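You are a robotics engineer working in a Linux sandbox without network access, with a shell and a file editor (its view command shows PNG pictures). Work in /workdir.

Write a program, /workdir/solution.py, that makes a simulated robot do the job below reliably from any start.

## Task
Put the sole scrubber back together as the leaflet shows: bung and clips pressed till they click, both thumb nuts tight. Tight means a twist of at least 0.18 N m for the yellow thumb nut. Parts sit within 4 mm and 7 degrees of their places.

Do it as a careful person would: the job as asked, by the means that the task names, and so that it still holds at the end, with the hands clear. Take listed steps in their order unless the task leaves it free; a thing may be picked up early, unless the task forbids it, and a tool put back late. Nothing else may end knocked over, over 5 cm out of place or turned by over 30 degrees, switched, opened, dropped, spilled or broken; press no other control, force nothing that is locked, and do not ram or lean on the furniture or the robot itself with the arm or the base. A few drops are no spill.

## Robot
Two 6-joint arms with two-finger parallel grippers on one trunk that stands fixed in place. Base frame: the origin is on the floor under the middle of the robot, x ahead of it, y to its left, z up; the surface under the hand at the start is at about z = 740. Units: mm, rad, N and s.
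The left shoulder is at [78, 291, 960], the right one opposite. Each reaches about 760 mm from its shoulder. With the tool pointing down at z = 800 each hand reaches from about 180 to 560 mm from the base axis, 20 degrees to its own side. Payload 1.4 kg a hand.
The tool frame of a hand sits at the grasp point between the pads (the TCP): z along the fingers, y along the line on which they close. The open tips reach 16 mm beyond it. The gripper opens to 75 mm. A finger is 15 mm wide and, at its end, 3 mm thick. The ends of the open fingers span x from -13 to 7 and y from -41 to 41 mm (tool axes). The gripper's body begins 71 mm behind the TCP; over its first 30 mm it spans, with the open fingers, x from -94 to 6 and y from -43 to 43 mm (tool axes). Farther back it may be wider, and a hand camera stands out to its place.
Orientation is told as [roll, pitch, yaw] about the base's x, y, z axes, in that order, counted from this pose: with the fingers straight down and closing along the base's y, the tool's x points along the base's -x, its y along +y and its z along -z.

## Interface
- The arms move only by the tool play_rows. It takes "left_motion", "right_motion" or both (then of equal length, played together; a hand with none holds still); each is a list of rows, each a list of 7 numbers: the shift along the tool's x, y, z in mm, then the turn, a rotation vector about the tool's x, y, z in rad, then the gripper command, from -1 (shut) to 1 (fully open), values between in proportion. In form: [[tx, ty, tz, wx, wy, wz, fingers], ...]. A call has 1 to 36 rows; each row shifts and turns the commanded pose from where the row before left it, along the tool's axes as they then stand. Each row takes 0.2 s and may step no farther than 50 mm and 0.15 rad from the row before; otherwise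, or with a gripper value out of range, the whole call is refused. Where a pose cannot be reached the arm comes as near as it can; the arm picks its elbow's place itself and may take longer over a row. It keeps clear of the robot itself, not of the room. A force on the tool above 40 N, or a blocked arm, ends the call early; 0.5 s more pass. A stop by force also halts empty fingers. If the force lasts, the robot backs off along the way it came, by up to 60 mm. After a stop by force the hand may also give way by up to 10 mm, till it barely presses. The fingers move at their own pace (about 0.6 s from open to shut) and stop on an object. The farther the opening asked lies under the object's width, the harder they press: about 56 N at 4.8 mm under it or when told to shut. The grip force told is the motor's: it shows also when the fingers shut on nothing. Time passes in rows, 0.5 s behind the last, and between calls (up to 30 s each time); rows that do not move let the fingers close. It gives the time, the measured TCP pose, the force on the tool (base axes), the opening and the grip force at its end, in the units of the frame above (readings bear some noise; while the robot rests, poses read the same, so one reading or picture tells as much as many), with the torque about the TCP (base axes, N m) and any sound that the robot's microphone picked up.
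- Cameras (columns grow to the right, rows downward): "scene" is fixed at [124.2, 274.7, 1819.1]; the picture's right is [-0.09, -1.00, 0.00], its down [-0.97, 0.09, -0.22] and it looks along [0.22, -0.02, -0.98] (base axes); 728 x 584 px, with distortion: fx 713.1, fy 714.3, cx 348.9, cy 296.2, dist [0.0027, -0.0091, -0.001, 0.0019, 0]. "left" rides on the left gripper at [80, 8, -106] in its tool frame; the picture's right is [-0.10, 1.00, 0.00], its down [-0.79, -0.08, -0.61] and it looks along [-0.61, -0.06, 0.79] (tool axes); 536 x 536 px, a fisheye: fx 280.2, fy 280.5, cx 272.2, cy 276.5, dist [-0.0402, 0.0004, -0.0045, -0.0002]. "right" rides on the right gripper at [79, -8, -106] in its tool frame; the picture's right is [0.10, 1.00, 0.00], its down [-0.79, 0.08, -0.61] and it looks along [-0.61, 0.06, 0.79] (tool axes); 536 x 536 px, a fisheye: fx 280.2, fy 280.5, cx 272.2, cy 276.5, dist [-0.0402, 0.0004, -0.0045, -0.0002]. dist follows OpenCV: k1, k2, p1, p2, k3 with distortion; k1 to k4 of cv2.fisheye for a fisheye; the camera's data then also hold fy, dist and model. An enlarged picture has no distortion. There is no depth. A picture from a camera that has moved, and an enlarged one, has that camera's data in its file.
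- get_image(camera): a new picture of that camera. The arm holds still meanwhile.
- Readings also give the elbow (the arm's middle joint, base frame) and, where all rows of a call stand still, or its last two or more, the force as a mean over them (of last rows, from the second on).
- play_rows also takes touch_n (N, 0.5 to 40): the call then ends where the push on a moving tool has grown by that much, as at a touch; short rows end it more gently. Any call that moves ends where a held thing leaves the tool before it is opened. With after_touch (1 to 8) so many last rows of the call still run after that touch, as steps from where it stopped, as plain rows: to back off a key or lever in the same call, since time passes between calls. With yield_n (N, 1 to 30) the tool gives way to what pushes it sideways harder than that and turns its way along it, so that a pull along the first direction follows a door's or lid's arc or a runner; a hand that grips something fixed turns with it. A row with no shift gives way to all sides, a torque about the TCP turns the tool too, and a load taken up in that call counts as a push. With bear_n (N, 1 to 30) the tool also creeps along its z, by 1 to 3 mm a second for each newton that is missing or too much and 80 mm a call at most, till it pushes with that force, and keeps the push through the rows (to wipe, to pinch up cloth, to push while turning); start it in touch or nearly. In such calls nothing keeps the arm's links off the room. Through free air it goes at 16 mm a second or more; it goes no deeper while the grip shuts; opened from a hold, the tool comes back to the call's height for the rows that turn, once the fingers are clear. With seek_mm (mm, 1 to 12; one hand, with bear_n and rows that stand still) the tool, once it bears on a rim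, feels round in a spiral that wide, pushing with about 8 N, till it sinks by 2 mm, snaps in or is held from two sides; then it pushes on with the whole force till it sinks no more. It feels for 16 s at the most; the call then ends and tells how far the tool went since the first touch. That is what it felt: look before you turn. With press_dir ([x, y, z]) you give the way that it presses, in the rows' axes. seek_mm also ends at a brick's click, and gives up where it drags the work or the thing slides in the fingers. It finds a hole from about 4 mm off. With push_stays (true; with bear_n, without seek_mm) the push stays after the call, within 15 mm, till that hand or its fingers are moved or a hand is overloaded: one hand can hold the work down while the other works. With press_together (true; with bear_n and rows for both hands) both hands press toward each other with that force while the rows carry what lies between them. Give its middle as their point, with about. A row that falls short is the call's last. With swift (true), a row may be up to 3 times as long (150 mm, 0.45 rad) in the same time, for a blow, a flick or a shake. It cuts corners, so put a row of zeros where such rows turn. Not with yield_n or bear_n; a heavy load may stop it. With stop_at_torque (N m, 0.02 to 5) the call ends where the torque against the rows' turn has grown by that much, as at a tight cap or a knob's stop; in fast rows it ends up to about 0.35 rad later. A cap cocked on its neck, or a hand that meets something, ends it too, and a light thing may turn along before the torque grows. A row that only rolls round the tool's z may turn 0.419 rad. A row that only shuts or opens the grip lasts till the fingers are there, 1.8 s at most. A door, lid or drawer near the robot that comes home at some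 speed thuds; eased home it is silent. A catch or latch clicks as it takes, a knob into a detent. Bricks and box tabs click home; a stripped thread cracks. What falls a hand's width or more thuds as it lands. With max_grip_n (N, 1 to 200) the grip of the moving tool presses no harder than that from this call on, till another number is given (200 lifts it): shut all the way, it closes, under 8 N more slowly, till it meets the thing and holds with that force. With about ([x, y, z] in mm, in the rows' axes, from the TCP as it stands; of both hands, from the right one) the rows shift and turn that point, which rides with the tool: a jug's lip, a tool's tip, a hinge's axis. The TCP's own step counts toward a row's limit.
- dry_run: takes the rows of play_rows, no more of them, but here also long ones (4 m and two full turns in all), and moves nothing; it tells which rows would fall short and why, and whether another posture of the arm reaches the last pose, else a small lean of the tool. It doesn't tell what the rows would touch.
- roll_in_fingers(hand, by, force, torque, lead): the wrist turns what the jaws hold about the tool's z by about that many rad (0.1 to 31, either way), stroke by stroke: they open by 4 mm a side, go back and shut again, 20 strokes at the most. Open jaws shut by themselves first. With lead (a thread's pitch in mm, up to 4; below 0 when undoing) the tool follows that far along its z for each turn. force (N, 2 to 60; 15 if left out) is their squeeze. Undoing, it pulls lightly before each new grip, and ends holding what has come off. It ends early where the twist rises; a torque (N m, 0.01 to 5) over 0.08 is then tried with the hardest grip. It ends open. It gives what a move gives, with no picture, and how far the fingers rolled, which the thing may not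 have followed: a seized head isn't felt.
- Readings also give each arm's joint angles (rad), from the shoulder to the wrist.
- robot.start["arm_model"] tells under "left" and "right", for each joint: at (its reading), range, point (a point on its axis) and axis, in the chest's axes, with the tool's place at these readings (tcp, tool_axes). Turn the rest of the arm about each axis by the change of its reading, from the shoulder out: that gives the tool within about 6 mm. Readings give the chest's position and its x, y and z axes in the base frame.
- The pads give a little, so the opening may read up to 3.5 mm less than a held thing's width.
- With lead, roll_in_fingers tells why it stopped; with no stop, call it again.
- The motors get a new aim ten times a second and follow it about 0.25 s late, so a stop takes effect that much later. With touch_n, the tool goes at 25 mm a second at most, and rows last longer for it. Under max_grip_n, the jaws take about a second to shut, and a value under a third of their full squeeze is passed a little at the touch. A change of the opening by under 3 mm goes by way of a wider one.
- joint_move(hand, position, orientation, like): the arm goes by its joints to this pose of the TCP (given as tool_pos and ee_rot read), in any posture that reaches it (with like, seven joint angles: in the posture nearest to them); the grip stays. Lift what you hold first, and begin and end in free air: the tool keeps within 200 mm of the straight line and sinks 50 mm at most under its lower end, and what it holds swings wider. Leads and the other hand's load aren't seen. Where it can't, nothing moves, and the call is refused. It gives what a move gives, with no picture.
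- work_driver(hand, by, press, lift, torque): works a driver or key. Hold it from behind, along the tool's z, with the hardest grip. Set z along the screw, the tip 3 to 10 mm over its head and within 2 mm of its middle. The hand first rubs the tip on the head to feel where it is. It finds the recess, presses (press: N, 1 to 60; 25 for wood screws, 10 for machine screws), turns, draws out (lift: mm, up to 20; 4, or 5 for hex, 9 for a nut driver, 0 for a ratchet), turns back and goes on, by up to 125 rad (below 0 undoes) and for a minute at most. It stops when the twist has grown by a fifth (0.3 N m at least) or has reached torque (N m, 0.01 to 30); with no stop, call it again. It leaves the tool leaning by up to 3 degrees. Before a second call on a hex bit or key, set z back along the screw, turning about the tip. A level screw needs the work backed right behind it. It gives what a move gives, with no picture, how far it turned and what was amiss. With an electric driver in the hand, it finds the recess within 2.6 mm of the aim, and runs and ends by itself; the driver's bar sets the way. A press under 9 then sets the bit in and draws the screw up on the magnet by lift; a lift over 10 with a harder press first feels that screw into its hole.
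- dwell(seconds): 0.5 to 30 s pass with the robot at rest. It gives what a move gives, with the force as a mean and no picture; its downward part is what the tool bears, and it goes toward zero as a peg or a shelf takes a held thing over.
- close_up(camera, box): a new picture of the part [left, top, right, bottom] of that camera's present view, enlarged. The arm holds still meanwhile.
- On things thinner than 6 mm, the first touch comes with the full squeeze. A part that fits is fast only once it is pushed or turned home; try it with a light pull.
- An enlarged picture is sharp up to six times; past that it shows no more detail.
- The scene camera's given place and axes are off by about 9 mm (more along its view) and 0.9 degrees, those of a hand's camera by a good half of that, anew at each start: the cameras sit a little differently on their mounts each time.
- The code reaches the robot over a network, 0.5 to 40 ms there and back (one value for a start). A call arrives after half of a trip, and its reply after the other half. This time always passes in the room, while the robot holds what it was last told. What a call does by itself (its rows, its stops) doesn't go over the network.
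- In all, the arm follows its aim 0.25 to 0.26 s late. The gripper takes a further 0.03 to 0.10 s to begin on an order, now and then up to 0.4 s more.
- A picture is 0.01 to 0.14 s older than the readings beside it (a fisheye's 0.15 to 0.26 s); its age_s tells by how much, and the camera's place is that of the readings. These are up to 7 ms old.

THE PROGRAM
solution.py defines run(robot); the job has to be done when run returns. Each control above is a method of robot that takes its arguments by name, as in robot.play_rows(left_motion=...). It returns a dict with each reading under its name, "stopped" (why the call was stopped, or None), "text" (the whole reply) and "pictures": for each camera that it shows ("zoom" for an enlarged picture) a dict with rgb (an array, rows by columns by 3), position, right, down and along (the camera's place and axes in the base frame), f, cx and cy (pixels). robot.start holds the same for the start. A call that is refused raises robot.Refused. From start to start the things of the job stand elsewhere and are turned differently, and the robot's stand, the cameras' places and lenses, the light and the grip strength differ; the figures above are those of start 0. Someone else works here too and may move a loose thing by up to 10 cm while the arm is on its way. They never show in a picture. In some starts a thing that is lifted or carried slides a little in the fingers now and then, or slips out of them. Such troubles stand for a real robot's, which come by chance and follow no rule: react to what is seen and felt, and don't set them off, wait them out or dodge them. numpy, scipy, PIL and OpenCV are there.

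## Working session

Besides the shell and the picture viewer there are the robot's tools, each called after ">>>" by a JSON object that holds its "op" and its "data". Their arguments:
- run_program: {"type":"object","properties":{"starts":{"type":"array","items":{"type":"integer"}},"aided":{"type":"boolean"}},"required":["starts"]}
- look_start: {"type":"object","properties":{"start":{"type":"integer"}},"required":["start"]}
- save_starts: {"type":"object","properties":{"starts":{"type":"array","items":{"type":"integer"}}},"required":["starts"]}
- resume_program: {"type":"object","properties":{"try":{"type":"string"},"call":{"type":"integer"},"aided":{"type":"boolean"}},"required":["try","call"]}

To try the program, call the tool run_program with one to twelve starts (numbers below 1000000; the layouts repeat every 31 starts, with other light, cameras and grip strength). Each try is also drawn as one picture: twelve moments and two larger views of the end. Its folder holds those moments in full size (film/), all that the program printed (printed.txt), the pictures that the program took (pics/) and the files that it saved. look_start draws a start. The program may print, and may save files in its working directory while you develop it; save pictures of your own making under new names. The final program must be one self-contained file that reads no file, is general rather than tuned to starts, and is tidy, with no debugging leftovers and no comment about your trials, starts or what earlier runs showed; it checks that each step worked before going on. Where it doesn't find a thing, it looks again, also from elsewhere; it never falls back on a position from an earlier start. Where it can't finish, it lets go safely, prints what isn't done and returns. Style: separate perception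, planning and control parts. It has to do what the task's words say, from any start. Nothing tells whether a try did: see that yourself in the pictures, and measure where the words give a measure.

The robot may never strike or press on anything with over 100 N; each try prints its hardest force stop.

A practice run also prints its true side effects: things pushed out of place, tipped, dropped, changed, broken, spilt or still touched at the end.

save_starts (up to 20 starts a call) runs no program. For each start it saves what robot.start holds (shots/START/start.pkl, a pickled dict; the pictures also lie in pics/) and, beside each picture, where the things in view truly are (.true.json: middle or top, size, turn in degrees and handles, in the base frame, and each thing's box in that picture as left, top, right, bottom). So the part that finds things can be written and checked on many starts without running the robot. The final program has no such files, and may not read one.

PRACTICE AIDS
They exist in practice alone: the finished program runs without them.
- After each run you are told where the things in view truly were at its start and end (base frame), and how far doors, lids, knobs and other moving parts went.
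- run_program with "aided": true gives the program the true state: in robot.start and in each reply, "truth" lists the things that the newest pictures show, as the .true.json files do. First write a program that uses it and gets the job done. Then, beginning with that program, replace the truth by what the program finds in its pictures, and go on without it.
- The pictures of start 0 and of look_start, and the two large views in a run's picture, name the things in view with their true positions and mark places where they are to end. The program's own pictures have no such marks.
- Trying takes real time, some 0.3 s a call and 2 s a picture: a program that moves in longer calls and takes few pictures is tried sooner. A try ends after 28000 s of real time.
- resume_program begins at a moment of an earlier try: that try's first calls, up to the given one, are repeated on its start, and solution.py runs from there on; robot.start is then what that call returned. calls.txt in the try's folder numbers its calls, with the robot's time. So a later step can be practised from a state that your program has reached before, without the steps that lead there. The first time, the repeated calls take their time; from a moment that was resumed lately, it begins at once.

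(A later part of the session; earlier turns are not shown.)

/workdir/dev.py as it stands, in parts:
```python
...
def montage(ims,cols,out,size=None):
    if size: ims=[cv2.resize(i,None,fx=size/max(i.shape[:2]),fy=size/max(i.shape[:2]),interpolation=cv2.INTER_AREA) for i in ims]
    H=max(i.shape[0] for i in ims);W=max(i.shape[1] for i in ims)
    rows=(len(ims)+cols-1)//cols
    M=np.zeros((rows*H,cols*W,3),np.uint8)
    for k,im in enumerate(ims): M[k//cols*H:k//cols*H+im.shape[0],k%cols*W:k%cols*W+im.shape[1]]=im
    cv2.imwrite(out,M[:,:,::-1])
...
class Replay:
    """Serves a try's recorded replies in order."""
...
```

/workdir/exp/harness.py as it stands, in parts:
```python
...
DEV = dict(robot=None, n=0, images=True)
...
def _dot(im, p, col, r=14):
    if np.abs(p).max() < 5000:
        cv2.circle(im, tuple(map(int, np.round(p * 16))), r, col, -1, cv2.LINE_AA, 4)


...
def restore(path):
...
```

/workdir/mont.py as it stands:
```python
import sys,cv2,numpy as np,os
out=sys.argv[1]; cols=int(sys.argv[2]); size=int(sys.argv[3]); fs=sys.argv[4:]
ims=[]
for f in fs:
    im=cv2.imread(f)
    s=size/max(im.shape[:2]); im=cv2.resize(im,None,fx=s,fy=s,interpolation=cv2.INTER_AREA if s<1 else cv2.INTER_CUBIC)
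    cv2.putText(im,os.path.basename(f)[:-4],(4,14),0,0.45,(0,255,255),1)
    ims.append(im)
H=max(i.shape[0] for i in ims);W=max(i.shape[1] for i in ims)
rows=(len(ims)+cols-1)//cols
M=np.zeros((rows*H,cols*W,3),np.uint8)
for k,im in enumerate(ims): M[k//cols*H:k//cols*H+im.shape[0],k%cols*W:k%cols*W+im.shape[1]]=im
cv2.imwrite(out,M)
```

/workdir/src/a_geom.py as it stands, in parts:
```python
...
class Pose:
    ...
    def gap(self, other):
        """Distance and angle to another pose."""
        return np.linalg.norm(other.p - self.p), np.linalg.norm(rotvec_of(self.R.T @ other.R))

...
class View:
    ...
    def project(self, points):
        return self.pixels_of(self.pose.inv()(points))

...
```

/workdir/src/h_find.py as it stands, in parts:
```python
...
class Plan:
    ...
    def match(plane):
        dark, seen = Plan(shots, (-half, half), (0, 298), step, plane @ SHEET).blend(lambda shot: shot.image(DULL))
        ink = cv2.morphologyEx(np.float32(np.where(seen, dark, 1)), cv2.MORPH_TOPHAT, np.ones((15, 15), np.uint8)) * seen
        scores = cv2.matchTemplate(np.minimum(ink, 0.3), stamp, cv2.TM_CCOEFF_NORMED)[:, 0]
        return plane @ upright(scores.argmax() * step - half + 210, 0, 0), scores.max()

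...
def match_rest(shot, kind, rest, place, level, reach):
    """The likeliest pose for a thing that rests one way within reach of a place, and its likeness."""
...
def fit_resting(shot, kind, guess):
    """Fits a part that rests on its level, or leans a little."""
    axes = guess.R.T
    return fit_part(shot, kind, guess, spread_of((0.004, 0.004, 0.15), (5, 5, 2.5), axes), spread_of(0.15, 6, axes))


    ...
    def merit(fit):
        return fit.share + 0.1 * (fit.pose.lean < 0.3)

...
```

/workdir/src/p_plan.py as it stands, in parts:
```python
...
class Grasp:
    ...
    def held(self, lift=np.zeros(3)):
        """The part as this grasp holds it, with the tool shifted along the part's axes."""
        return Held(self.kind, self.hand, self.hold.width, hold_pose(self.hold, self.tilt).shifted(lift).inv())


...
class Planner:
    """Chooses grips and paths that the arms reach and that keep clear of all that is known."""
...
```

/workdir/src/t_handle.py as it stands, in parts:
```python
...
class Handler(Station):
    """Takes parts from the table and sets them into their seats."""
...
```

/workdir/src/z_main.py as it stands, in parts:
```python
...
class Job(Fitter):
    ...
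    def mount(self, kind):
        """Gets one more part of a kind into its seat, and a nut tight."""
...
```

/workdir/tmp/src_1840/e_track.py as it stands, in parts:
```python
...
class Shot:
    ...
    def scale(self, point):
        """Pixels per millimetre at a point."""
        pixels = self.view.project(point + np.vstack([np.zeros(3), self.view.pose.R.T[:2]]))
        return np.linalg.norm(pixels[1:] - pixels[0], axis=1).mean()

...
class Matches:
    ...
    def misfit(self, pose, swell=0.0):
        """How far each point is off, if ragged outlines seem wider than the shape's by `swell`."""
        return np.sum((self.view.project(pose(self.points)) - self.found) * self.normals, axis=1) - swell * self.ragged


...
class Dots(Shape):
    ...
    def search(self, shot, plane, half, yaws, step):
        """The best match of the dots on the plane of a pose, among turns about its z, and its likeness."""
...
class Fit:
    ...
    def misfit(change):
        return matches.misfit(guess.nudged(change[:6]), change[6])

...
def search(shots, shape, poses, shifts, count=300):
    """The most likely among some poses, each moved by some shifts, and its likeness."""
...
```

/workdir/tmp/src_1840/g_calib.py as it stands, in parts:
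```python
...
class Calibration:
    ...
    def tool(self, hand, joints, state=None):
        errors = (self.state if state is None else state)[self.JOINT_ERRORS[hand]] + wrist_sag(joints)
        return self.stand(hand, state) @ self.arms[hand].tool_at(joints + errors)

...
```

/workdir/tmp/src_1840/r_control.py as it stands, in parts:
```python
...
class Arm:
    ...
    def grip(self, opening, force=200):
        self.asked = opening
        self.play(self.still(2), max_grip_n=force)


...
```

```bash
cd /workdir && cat > t73.py <<'EOF'
from dev import *
DEV['images']=False
R=Replay('020_start150',423); job,rem=restore('runs/020_start150/ck/423_step.pkl'); R.calls=423
old=Planner.route
def route(self,hand,start,goal,opening,load=None):
    way,room=old(self,hand,start,goal,opening,load)
    K=self.calibration.arms[hand]
    print('route',round(room,2),np.degrees(start).round(),np.degrees(goal).round(),K.room(np.array([start,goal])).round(),self.calibration.tool(hand,goal).p)
    if room<-5: print(np.degrees(K.limits).round().T, job.held.grip.p, job.held.grip.R.round(2), job.goal.p, job.goal.R.round(2)); raise SystemExit
    return way,room
Planner.route=route
oa=Handler.approach
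def ap(self,thing,move):
    print('planned',move.held.grip.p,move.held.grip.R.round(2),thing.pose.lean); r=oa(self,thing,move); print('again',r[1].held.grip.p,r[1].held.grip.R.round(2),r[0].pose.lean); return r
Handler.approach=ap
job.mount(rem[0])
EOF
python3 t73.py; python3 mont.py tmp/m.jpg 2 400 runs/020_start150/dbg/427_*rest.jpg runs/020_start150/dbg/426_*base.jpg
```

```text
planned [12.65 -0.   27.  ] [[-0.   -0.94 -0.34]
 [-1.    0.    0.  ]
 [ 0.    0.34 -0.94]] 0.0
route 1.0 [  4.  34.  84.  51.  79. -38.] [ 15.  55.  38.  83. 111. -99.] [112.  15.] [-130.51   21.63  141.11]
route 0.5 [ 15.  55.  38.  83. 111. -99.] [  8.  67.  45.  43. 107. -20.] [ 15. 128.] [-160.97   73.58   -7.21]
again [-13.84  -0.    23.32] [[-0.   -0.26  0.97]
 [-1.    0.    0.  ]
 [-0.   -0.97 -0.26]] 1.548605575034555
route -30.15 [  6.  69.  38.  47. 106. -22.] [ 24. 103.  14. 138.  94.  -0.] [ 109. -151.] [   4.11 -203.45    7.5 ]
[[-148.  -88.    2.  -88.    2. -118.]
 [ 173.  118.  175.   88.  178.  118.]] [-11.69   0.01  23.96] [[ 0.   -0.26  0.96]
 [-1.   -0.   -0.  ]
 [ 0.   -0.96 -0.26]] [-100. -162.  -72.] [[ 0.26 -0.97  0.  ]
 [ 0.97  0.26  0.  ]
 [ 0.    0.    1.  ]]
```

View /workdir/tmp/m.jpg

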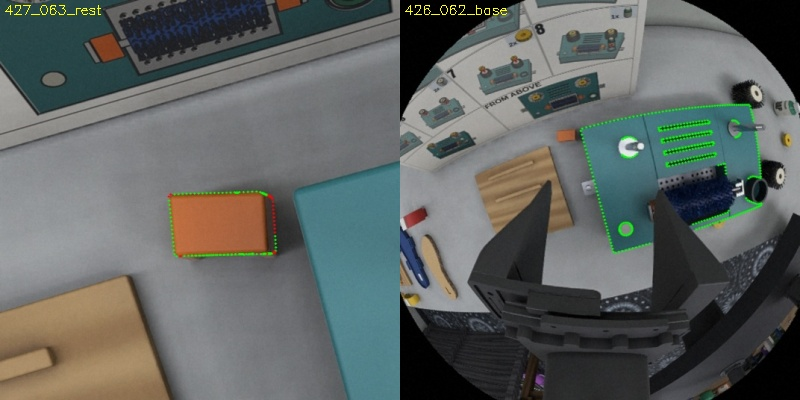

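```bash
cd /workdir && cat > t74.py <<'EOF'
"""All rest hypotheses on the saved close-ups of loose parts."""
from dev import *
import time
DEV['robot']=None
def shots(pattern):
    for f in sorted(glob.glob(pattern)):
        shot,more=restore(f); shot.view.rgb=cv2.imdecode(shot.view.rgb,1); yield f,shot,more
if __name__=='__main__':
  out=[]
  for n,(f,shot,m) in enumerate(shots('runs/0[12][09]_*/ck/*_shot_rest.pkl')):
    if n%2!=int(sys.argv[1]): continue
    kind=m['kind']
    if len(kind.rests)==1: continue
    low=m['guess'](kind.corners)[:,2].min(); level=low
    t0=time.time(); row=[]
    for rest in kind.rests:
        pose,score=match_rest(shot,kind,rest,m['fit'](kind.middle),level,8)
        fit=fit_resting(shot,kind,pose)
        like=search([shot],kind.shape,[fit.pose],np.zeros((1,3)),1500)[1]
        row.append((score,fit.share,fit.amount,like,math.degrees(kind.gap(pose,fit.pose)[1]),fit.pose(kind.corners)[:,2].min()-level))
    out.append((f,kind.name,round(math.degrees(m['fit'].lean)),row,time.time()-t0))
  pickle.dump(out,open(f'tmp/rests{sys.argv[1]}.pkl','wb'))
EOF
ls runs/0[12][09]_*/ck/*_shot_rest.pkl | wc -l; (python3 t74.py 0 & python3 t74.py 1; wait) 2>&1 | tail -5; cat > t75.py <<'EOF'
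import pickle,numpy as np
D=sorted(pickle.load(open('tmp/rests0.pkl','rb'))+pickle.load(open('tmp/rests1.pkl','rb')))
print(len(D),np.mean([d[4] for d in D]))
for f,name,lean,row,_ in D:
    r=np.array(row); merit=r[:,2]*(2-1/np.maximum(r[:,1],.01))
    best=[int(r[:,k].argmax()) for k in (1,2,3)]+[int(merit.argmax())]
    if lean>20 or any(best): print(f[5:8],f[14:17],f.split('/')[-1][:4],name.split()[-1],lean,best,' | '.join('%.2f %3d %.2f %d° %+.0f'%(x[1],x[2],x[3],x[4],x[5]) for x in r))
EOF
python3 t75.py | cut -c1-170 | awk 'NR<75'
```

```text
308
253 0.8782648305176747
019 101 043_ bung 2 [1, 0, 0, 1] 0.36  64 0.85 3° +2 | 0.48  42 0.84 4° +3 | 0.31  29 0.74 0° +0
019 101 249_ clip 0 [2, 0, 0, 0] 0.74 134 0.93 0° -1 | 0.72  80 0.69 1° -0 | 0.76  80 0.84 4° +1 | 0.25  19 0.59 6° -1
019 101 858_ nut 0 [2, 0, 0, 0] 0.87 150 0.94 0° +1 | 0.27  26 0.85 2° +0 | 0.89  82 0.89 0° +5
019 116 197_ clip 89 [1, 1, 1, 1] 0.34  34 0.55 0° -0 | 0.75 117 0.93 0° -2 | 0.55  66 0.53 6° -8 | 0.26  29 0.55 5° -0
019 123 214_ clip 0 [2, 0, 0, 0] 0.74 195 0.94 0° -1 | 0.11  21 0.43 0° -0 | 0.80 134 0.88 0° -3 | 0.67 153 0.84 0° -2
019 98/ 388_ nut 0 [2, 0, 0, 0] 0.85 142 0.96 0° +0 | 0.47  46 0.86 5° -1 | 0.86  79 0.90 0° +5
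020 130 043_ bung 0 [2, 0, 0, 0] 0.89 191 0.95 0° +2 | 0.50  59 0.90 0° +0 | 0.89 100 0.92 0° +7
020 130 353_ clip 1 [1, 0, 0, 1] 0.49 113 0.90 2° -2 | 0.49  60 0.79 2° +5 | 0.12  18 0.44 1° -0 | 0.08   7 0.37 2° -0
020 131 277_ brush 0 [0, 0, 0, 1] 0.29  57 0.90 0° +0 | 0.21  22 0.80 2° -0
020 135 075_ bung 0 [2, 0, 0, 0] 0.74 145 0.84 0° -5 | 0.24  27 0.74 1° +0 | 0.84  99 0.81 0° +0
020 135 079_ bung 0 [2, 0, 2, 0] 0.67  68 0.54 0° -5 | 0.33  27 0.76 1° +3 | 0.81  35 0.83 0° -0
020 135 109_ bung 1 [2, 0, 0, 0] 0.78 162 0.94 0° -8 | 0.27  31 0.83 4° -2 | 0.86  97 0.91 0° -2
020 135 436_ bung 1 [2, 0, 0, 0] 0.78 162 0.94 0° -8 | 0.34  38 0.84 7° -3 | 0.85  96 0.91 0° -3
020 135 763_ bung 180 [2, 0, 0, 0] 0.69 152 0.93 0° -8 | 0.34  39 0.84 4° -3 | 0.82  95 0.91 0° -2
020 135 767_ bung 0 [2, 0, 0, 0] 0.94 184 0.95 0° -8 | 0.21  27 0.74 2° -0 | 0.99 106 0.92 0° -3
020 137 043_ bung 0 [2, 0, 0, 0] 0.89 190 0.95 0° +0 | 0.52  65 0.90 0° -1 | 0.90 101 0.91 0° +6
020 137 908_ clip 90 [1, 1, 1, 1] 0.30  39 0.65 1° -1 | 0.79  93 0.82 1° -1 | 0.38  32 0.57 6° -4 | 0.12  23 0.62 0° +0
020 137 944_ clip 90 [1, 1, 1, 1] 0.52  62 0.59 2° -8 | 0.85 135 0.93 0° +2 | 0.47  51 0.55 0° -3 | 0.56  61 0.62 7° -8
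020 139 064_ bung 0 [2, 0, 0, 0] 0.86 173 0.93 0° +0 | 0.43  48 0.86 1° +0 | 0.86  99 0.87 0° +6
020 144 168_ clip 0 [2, 0, 0, 2] 0.71  73 0.88 2° -1 | 0.11  13 0.47 0° +0 | 0.78  72 0.86 2° -3 | 0.65  60 0.85 3° -2
020 144 445_ clip 90 [1, 1, 1, 1] 0.54 100 0.52 7° -2 | 0.74 143 0.84 0° -1 | 0.09  15 0.41 1° -0 | 0.35  53 0.50 8° -1
020 144 464_ clip 90 [1, 1, 1, 1] 0.60 135 0.61 3° -1 | 0.85 164 0.86 1° -1 | 0.45  61 0.44 1° -5 | 0.15  22 0.50 6° -0
020 144 508_ clip 90 [1, 1, 1, 1] 0.22  34 0.47 1° -4 | 0.74 138 0.81 0° -1 | 0.33  77 0.44 6° +1 | 0.41  72 0.61 4° -1
020 144 516_ clip 90 [1, 1, 1, 1] 0.51 117 0.74 5° -0 | 0.78 174 0.81 0° -1 | 0.44  96 0.43 3° -6 | 0.21  42 0.66 0° -0
020 144 556_ clip 90 [1, 1, 1, 1] 0.21  32 0.48 7° -3 | 0.72 144 0.83 0° -1 | 0.10  18 0.43 1° +1 | 0.36  73 0.63 0° -2
020 146 080_ bung 90 [1, 0, 1, 1] 0.56 122 0.89 5° -2 | 0.94 116 0.91 1° -0 | 0.34  39 0.82 0° -0
020 146 088_ bung 90 [1, 1, 1, 1] 0.21  39 0.85 0° +0 | 0.80  98 0.91 2° +1 | 0.28  28 0.81 0° -0
020 146 120_ bung 90 [1, 1, 1, 1] 0.21  38 0.85 0° +0 | 0.80  97 0.91 0° +0 | 0.26  25 0.82 0° -0
020 146 148_ bung 90 [1, 1, 1, 1] 0.18  32 0.85 0° +0 | 0.81  99 0.91 0° +1 | 0.31  29 0.81 0° -1
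020 146 182_ bung 90 [1, 1, 1, 1] 0.18  32 0.85 0° -0 | 0.80  98 0.91 0° +1 | 0.26  25 0.82 0° -0
020 146 214_ bung 90 [1, 1, 1, 1] 0.21  39 0.85 0° -0 | 0.82 100 0.91 0° +0 | 0.32  30 0.80 1° -1
020 146 246_ bung 90 [1, 1, 1, 1] 0.23  42 0.85 0° -0 | 0.80  98 0.91 0° +1 | 0.25  24 0.82 0° -0
020 146 278_ bung 90 [1, 1, 1, 1] 0.18  32 0.85 0° +0 | 0.83 102 0.91 0° +0 | 0.27  25 0.81 0° -0
020 146 310_ bung 90 [1, 1, 1, 1] 0.24  44 0.85 1° +1 | 0.79  96 0.91 0° +0 | 0.24  23 0.82 0° +0
020 146 340_ bung 90 [1, 1, 1, 1] 0.22  41 0.85 0° +0 | 0.80  97 0.91 0° +1 | 0.29  27 0.81 0° -0
020 146 372_ bung 90 [1, 1, 1, 1] 0.22  41 0.85 1° +1 | 0.81  99 0.91 0° +0 | 0.27  26 0.82 0° -0
020 146 402_ bung 90 [1, 1, 1, 1] 0.19  34 0.86 0° +0 | 0.81 100 0.91 0° +1 | 0.31  30 0.82 0° -0
020 146 436_ bung 90 [1, 1, 1, 1] 0.21  40 0.82 2° -4 | 0.82 101 0.91 0° +1 | 0.27  26 0.81 0° -0
020 146 464_ bung 90 [1, 1, 1, 1] 0.19  36 0.85 0° +0 | 0.78  95 0.91 0° +0 | 0.31  30 0.82 1° -1
020 146 490_ bung 90 [1, 1, 1, 1] 0.20  37 0.83 1° -4 | 0.80  98 0.91 0° +1 | 0.24  23 0.81 0° -0
020 150 427_ clip 89 [2, 2, 2, 2] 0.67  60 0.92 2° -1 | 0.42  47 0.58 4° -1 | 0.95  89 0.93 5° -5 | 0.66  51 0.87 3° -4
```

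```bash
cd /workdir && cat > t76.py <<'EOF'
from t74 import *
def overlay(shot,shape,pose):
    im=shot.view.rgb.copy(); e=shape.match(shot,pose,3.5)
    for p,w,x,rr in zip(shot.view.project(pose(e.points)),e.weights,e.expected,e.misfit(pose)): _dot(im,p,(0,255,0) if w>.3*x and abs(rr)<1.4 else (255,0,0))
    P=shot.view.project(pose(shape.middle)); h=int(shot.scale(pose.p)*shape.size*0.95); x,y=P.astype(int)
    return cv2.resize(im[max(y-h,0):y+h,max(x-h,0):x+h],(400,400))
if __name__=='__main__':
  ims=[]
  for pat,rests in (('020_start150/ck/427',(0,2)),('020_start144/ck/168',(0,)),('019_start101/ck/249',(0,)),('020_start130/ck/353',(0,)),('020_start135/ck/109',(2,)),('020_start135/ck/767',(0,2)),('020_start130/ck/043',(2,))):
    for f,shot,m in shots('runs/'+pat+'_shot_rest.pkl'):
        kind=m['kind']; level=m['guess'](kind.corners)[:,2].min()
        for r in rests:
            fit=fit_resting(shot,kind,match_rest(shot,kind,kind.rests[r],m['fit'](kind.middle),level,8)[0]); ims.append(overlay(shot,kind.shape,fit.pose))
  montage(ims,3,'tmp/m.jpg',330)
EOF
python3 t76.py; cat src/c_solids.py
```

```text
class Solid:
    """A convex body whose outline is ragged by `fuzz` mm.

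    `top` and `side` tell how strongly its faces show the colour looked for (nan: unknown).
    """

    def __init__(self, corners, top=math.nan, side=math.nan, fuzz=0.0):
        self.corners = np.asarray(corners, float)
        self.top, self.side, self.fuzz = top, side, fuzz
        hull = ConvexHull(self.corners)
        self.planes = hull.equations[np.unique(hull.equations.round(4), axis=0, return_index=True)[1]]
        self.middle = (self.corners.min(0) + self.corners.max(0)) / 2
        self.radius = np.linalg.norm(self.corners - self.middle, axis=1).max()
        face, slot = np.nonzero(hull.neighbors > np.arange(len(hull.neighbors))[:, None])
        sides = np.stack([hull.equations[face, :3], hull.equations[hull.neighbors[face, slot], :3]], 1)
        ends = np.stack([hull.simplices[face, (slot + 1) % 3], hull.simplices[face, (slot + 2) % 3]], 1)
        bent = np.sum(sides[:, 0] * sides[:, 1], axis=1) < 0.9999
        self.ends, self.sides = self.corners[ends[bent]], sides[bent]
        self.triangles = self.corners[hull.simplices]

    def placed(self, pose):
        return Solid(pose(self.corners), self.top, self.side, self.fuzz)

    def skin(self, spacing):
        """Points all over the surface, corners first."""
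        count = math.ceil(4 * self.radius / spacing)
        shares = grid(range(count + 1), range(count + 1)) / count
        shares = np.column_stack([shares, 1 - shares.sum(axis=1)])
        points = np.vstack([self.corners, (shares[shares[:, 2] > -1e-9] @ self.triangles).reshape(-1, 3)])
        return points[np.unique(np.round(points / spacing), axis=0, return_index=True)[1]]

    def depth(self, points):
        """Roughly the distance of points from the body, below zero inside it."""
        return (points @ self.planes[:, :3].T + self.planes[:, 3]).max(axis=-1)

    def hit(self, eye, rays, swell=0.0):
        """How far each ray goes before it enters the body (inf if never), and whether through the top."""
        reach, on_top = np.full(len(rays), np.inf), np.zeros(len(rays), bool)
        to_middle = self.middle - eye
        near = np.nonzero(to_middle @ to_middle - (rays @ to_middle) ** 2 < (self.radius + 2 * swell) ** 2)[0]
        slope = rays[near] @ self.planes[:, :3].T + 1e-12
        at = -(self.planes[:, :3] @ eye + self.planes[:, 3] - swell) / slope
        entries = np.where(slope < 0, at, -np.inf)
        first = entries.max(axis=1)
        struck = (first > 0) & (first <= np.where(slope > 0, at, np.inf).min(axis=1))
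        reach[near[struck]] = first[struck]
        on_top[near] = self.planes[entries.argmax(axis=1), 2] > 0.6
        return reach, on_top

    def outline(self, eye, spacing):
        """Points, directions and lengths of the pieces of crease and silhouette that face the eye."""
        facing = np.einsum("ekj,ej->ek", self.sides, eye - self.ends[:, 0]) > 0
        crease = np.sum(self.sides[:, 0] * self.sides[:, 1], axis=1) < 0.85
        ends = self.ends[(facing[:, 0] != facing[:, 1]) | (crease & facing[:, 0])]
        span = ends[:, 1] - ends[:, 0]
        length = np.linalg.norm(span, axis=1)
        counts = np.maximum(np.round(length / spacing).astype(int), 1)
        edge = np.repeat(np.arange(len(ends)), counts)
        share = (np.arange(len(edge)) - np.repeat(np.cumsum(counts) - counts, counts) + 0.5) / counts[edge]
        return ends[edge, 0] + share[:, None] * span[edge], unit(span[edge]), (length / counts)[edge]


def block(x, y, z, *shades):
    return Solid([(a, b, c) for a in x for b in y for c in z], *shades)


def rounded(x, y, z, radius, *shades):
    insets = radius * np.vstack([1 - np.eye(3), 0.29 + 0.71 * np.eye(3)])
    return Solid(np.vstack([block(*np.add((x, y, z), np.outer(inset, (1, -1)))).corners for inset in insets]), *shades)


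def ring_points(radius, z, centre=(0.0, 0.0), count=24):
    angles = np.arange(count) * 2 * math.pi / count
    radius = radius * 2 / (1 + math.cos(math.pi / count))
    return np.stack([centre[0] + radius * np.cos(angles), centre[1] + radius * np.sin(angles), np.full(count, z)], 1)


def drum(radius, z, *shades, centre=(0.0, 0.0), top_radius=None):
    return Solid(np.vstack([ring_points(radius, z[0], centre), ring_points(top_radius or radius, z[1], centre)]), *shades)


def shaft(radius, x, *shades):
    return Solid(np.vstack([ring_points(radius, x[0]), ring_points(radius, x[1])])[:, ::-1], *shades)


def cast(solids, eye, rays, swell=0.0):
    """Distance to the first solid along each ray, and that face's shade (0 where there is none)."""
    reach, shade = np.full(len(rays), np.inf), np.zeros(len(rays))
    for solid in solids:
        at, on_top = solid.hit(eye, rays, swell)
        nearer = at < reach
        reach[nearer] = at[nearer]
        shade[nearer] = np.where(on_top[nearer], solid.top, solid.side)
    return reach, shadeTraceback (most recent call last):
  File "/workdir/t76.py", line 13, in <module>
    fit=fit_resting(shot,kind,match_rest(shot,kind,kind.rests[r],m['fit'](kind.middle),level,8)[0]); ims.append(overlay(shot,kind.shape,fit.pose))
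                                                                                                                ~~~~~~~^^^^^^^^^^^^^^^^^^^^^^^^^^
  File "/workdir/t76.py", line 4, in overlay
    for p,w,x,rr in zip(shot.view.project(pose(e.points)),e.weights,e.expected,e.misfit(pose)): _dot(im,p,(0,255,0) if w>.3*x and abs(rr)<1.4 else (255,0,0))
                                                                                                ^^^^
NameError: name '_dot' is not defined
```

View /workdir/tmp/m.jpg

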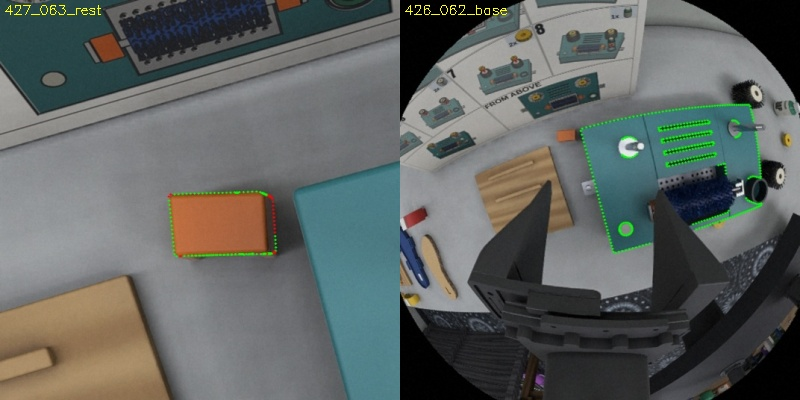

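```bash
cd /workdir && wc -l src/*.py
```

```text
   177 src/a_geom.py
    76 src/b_arm.py
    96 src/c_solids.py
   359 src/e_track.py
   220 src/f_models.py
   133 src/g_calib.py
   290 src/h_find.py
   577 src/p_plan.py
   231 src/r_control.py
   175 src/s_survey.py
   225 src/t_handle.py
    78 src/u_nuts.py
   107 src/z_main.py
  2744 total
```

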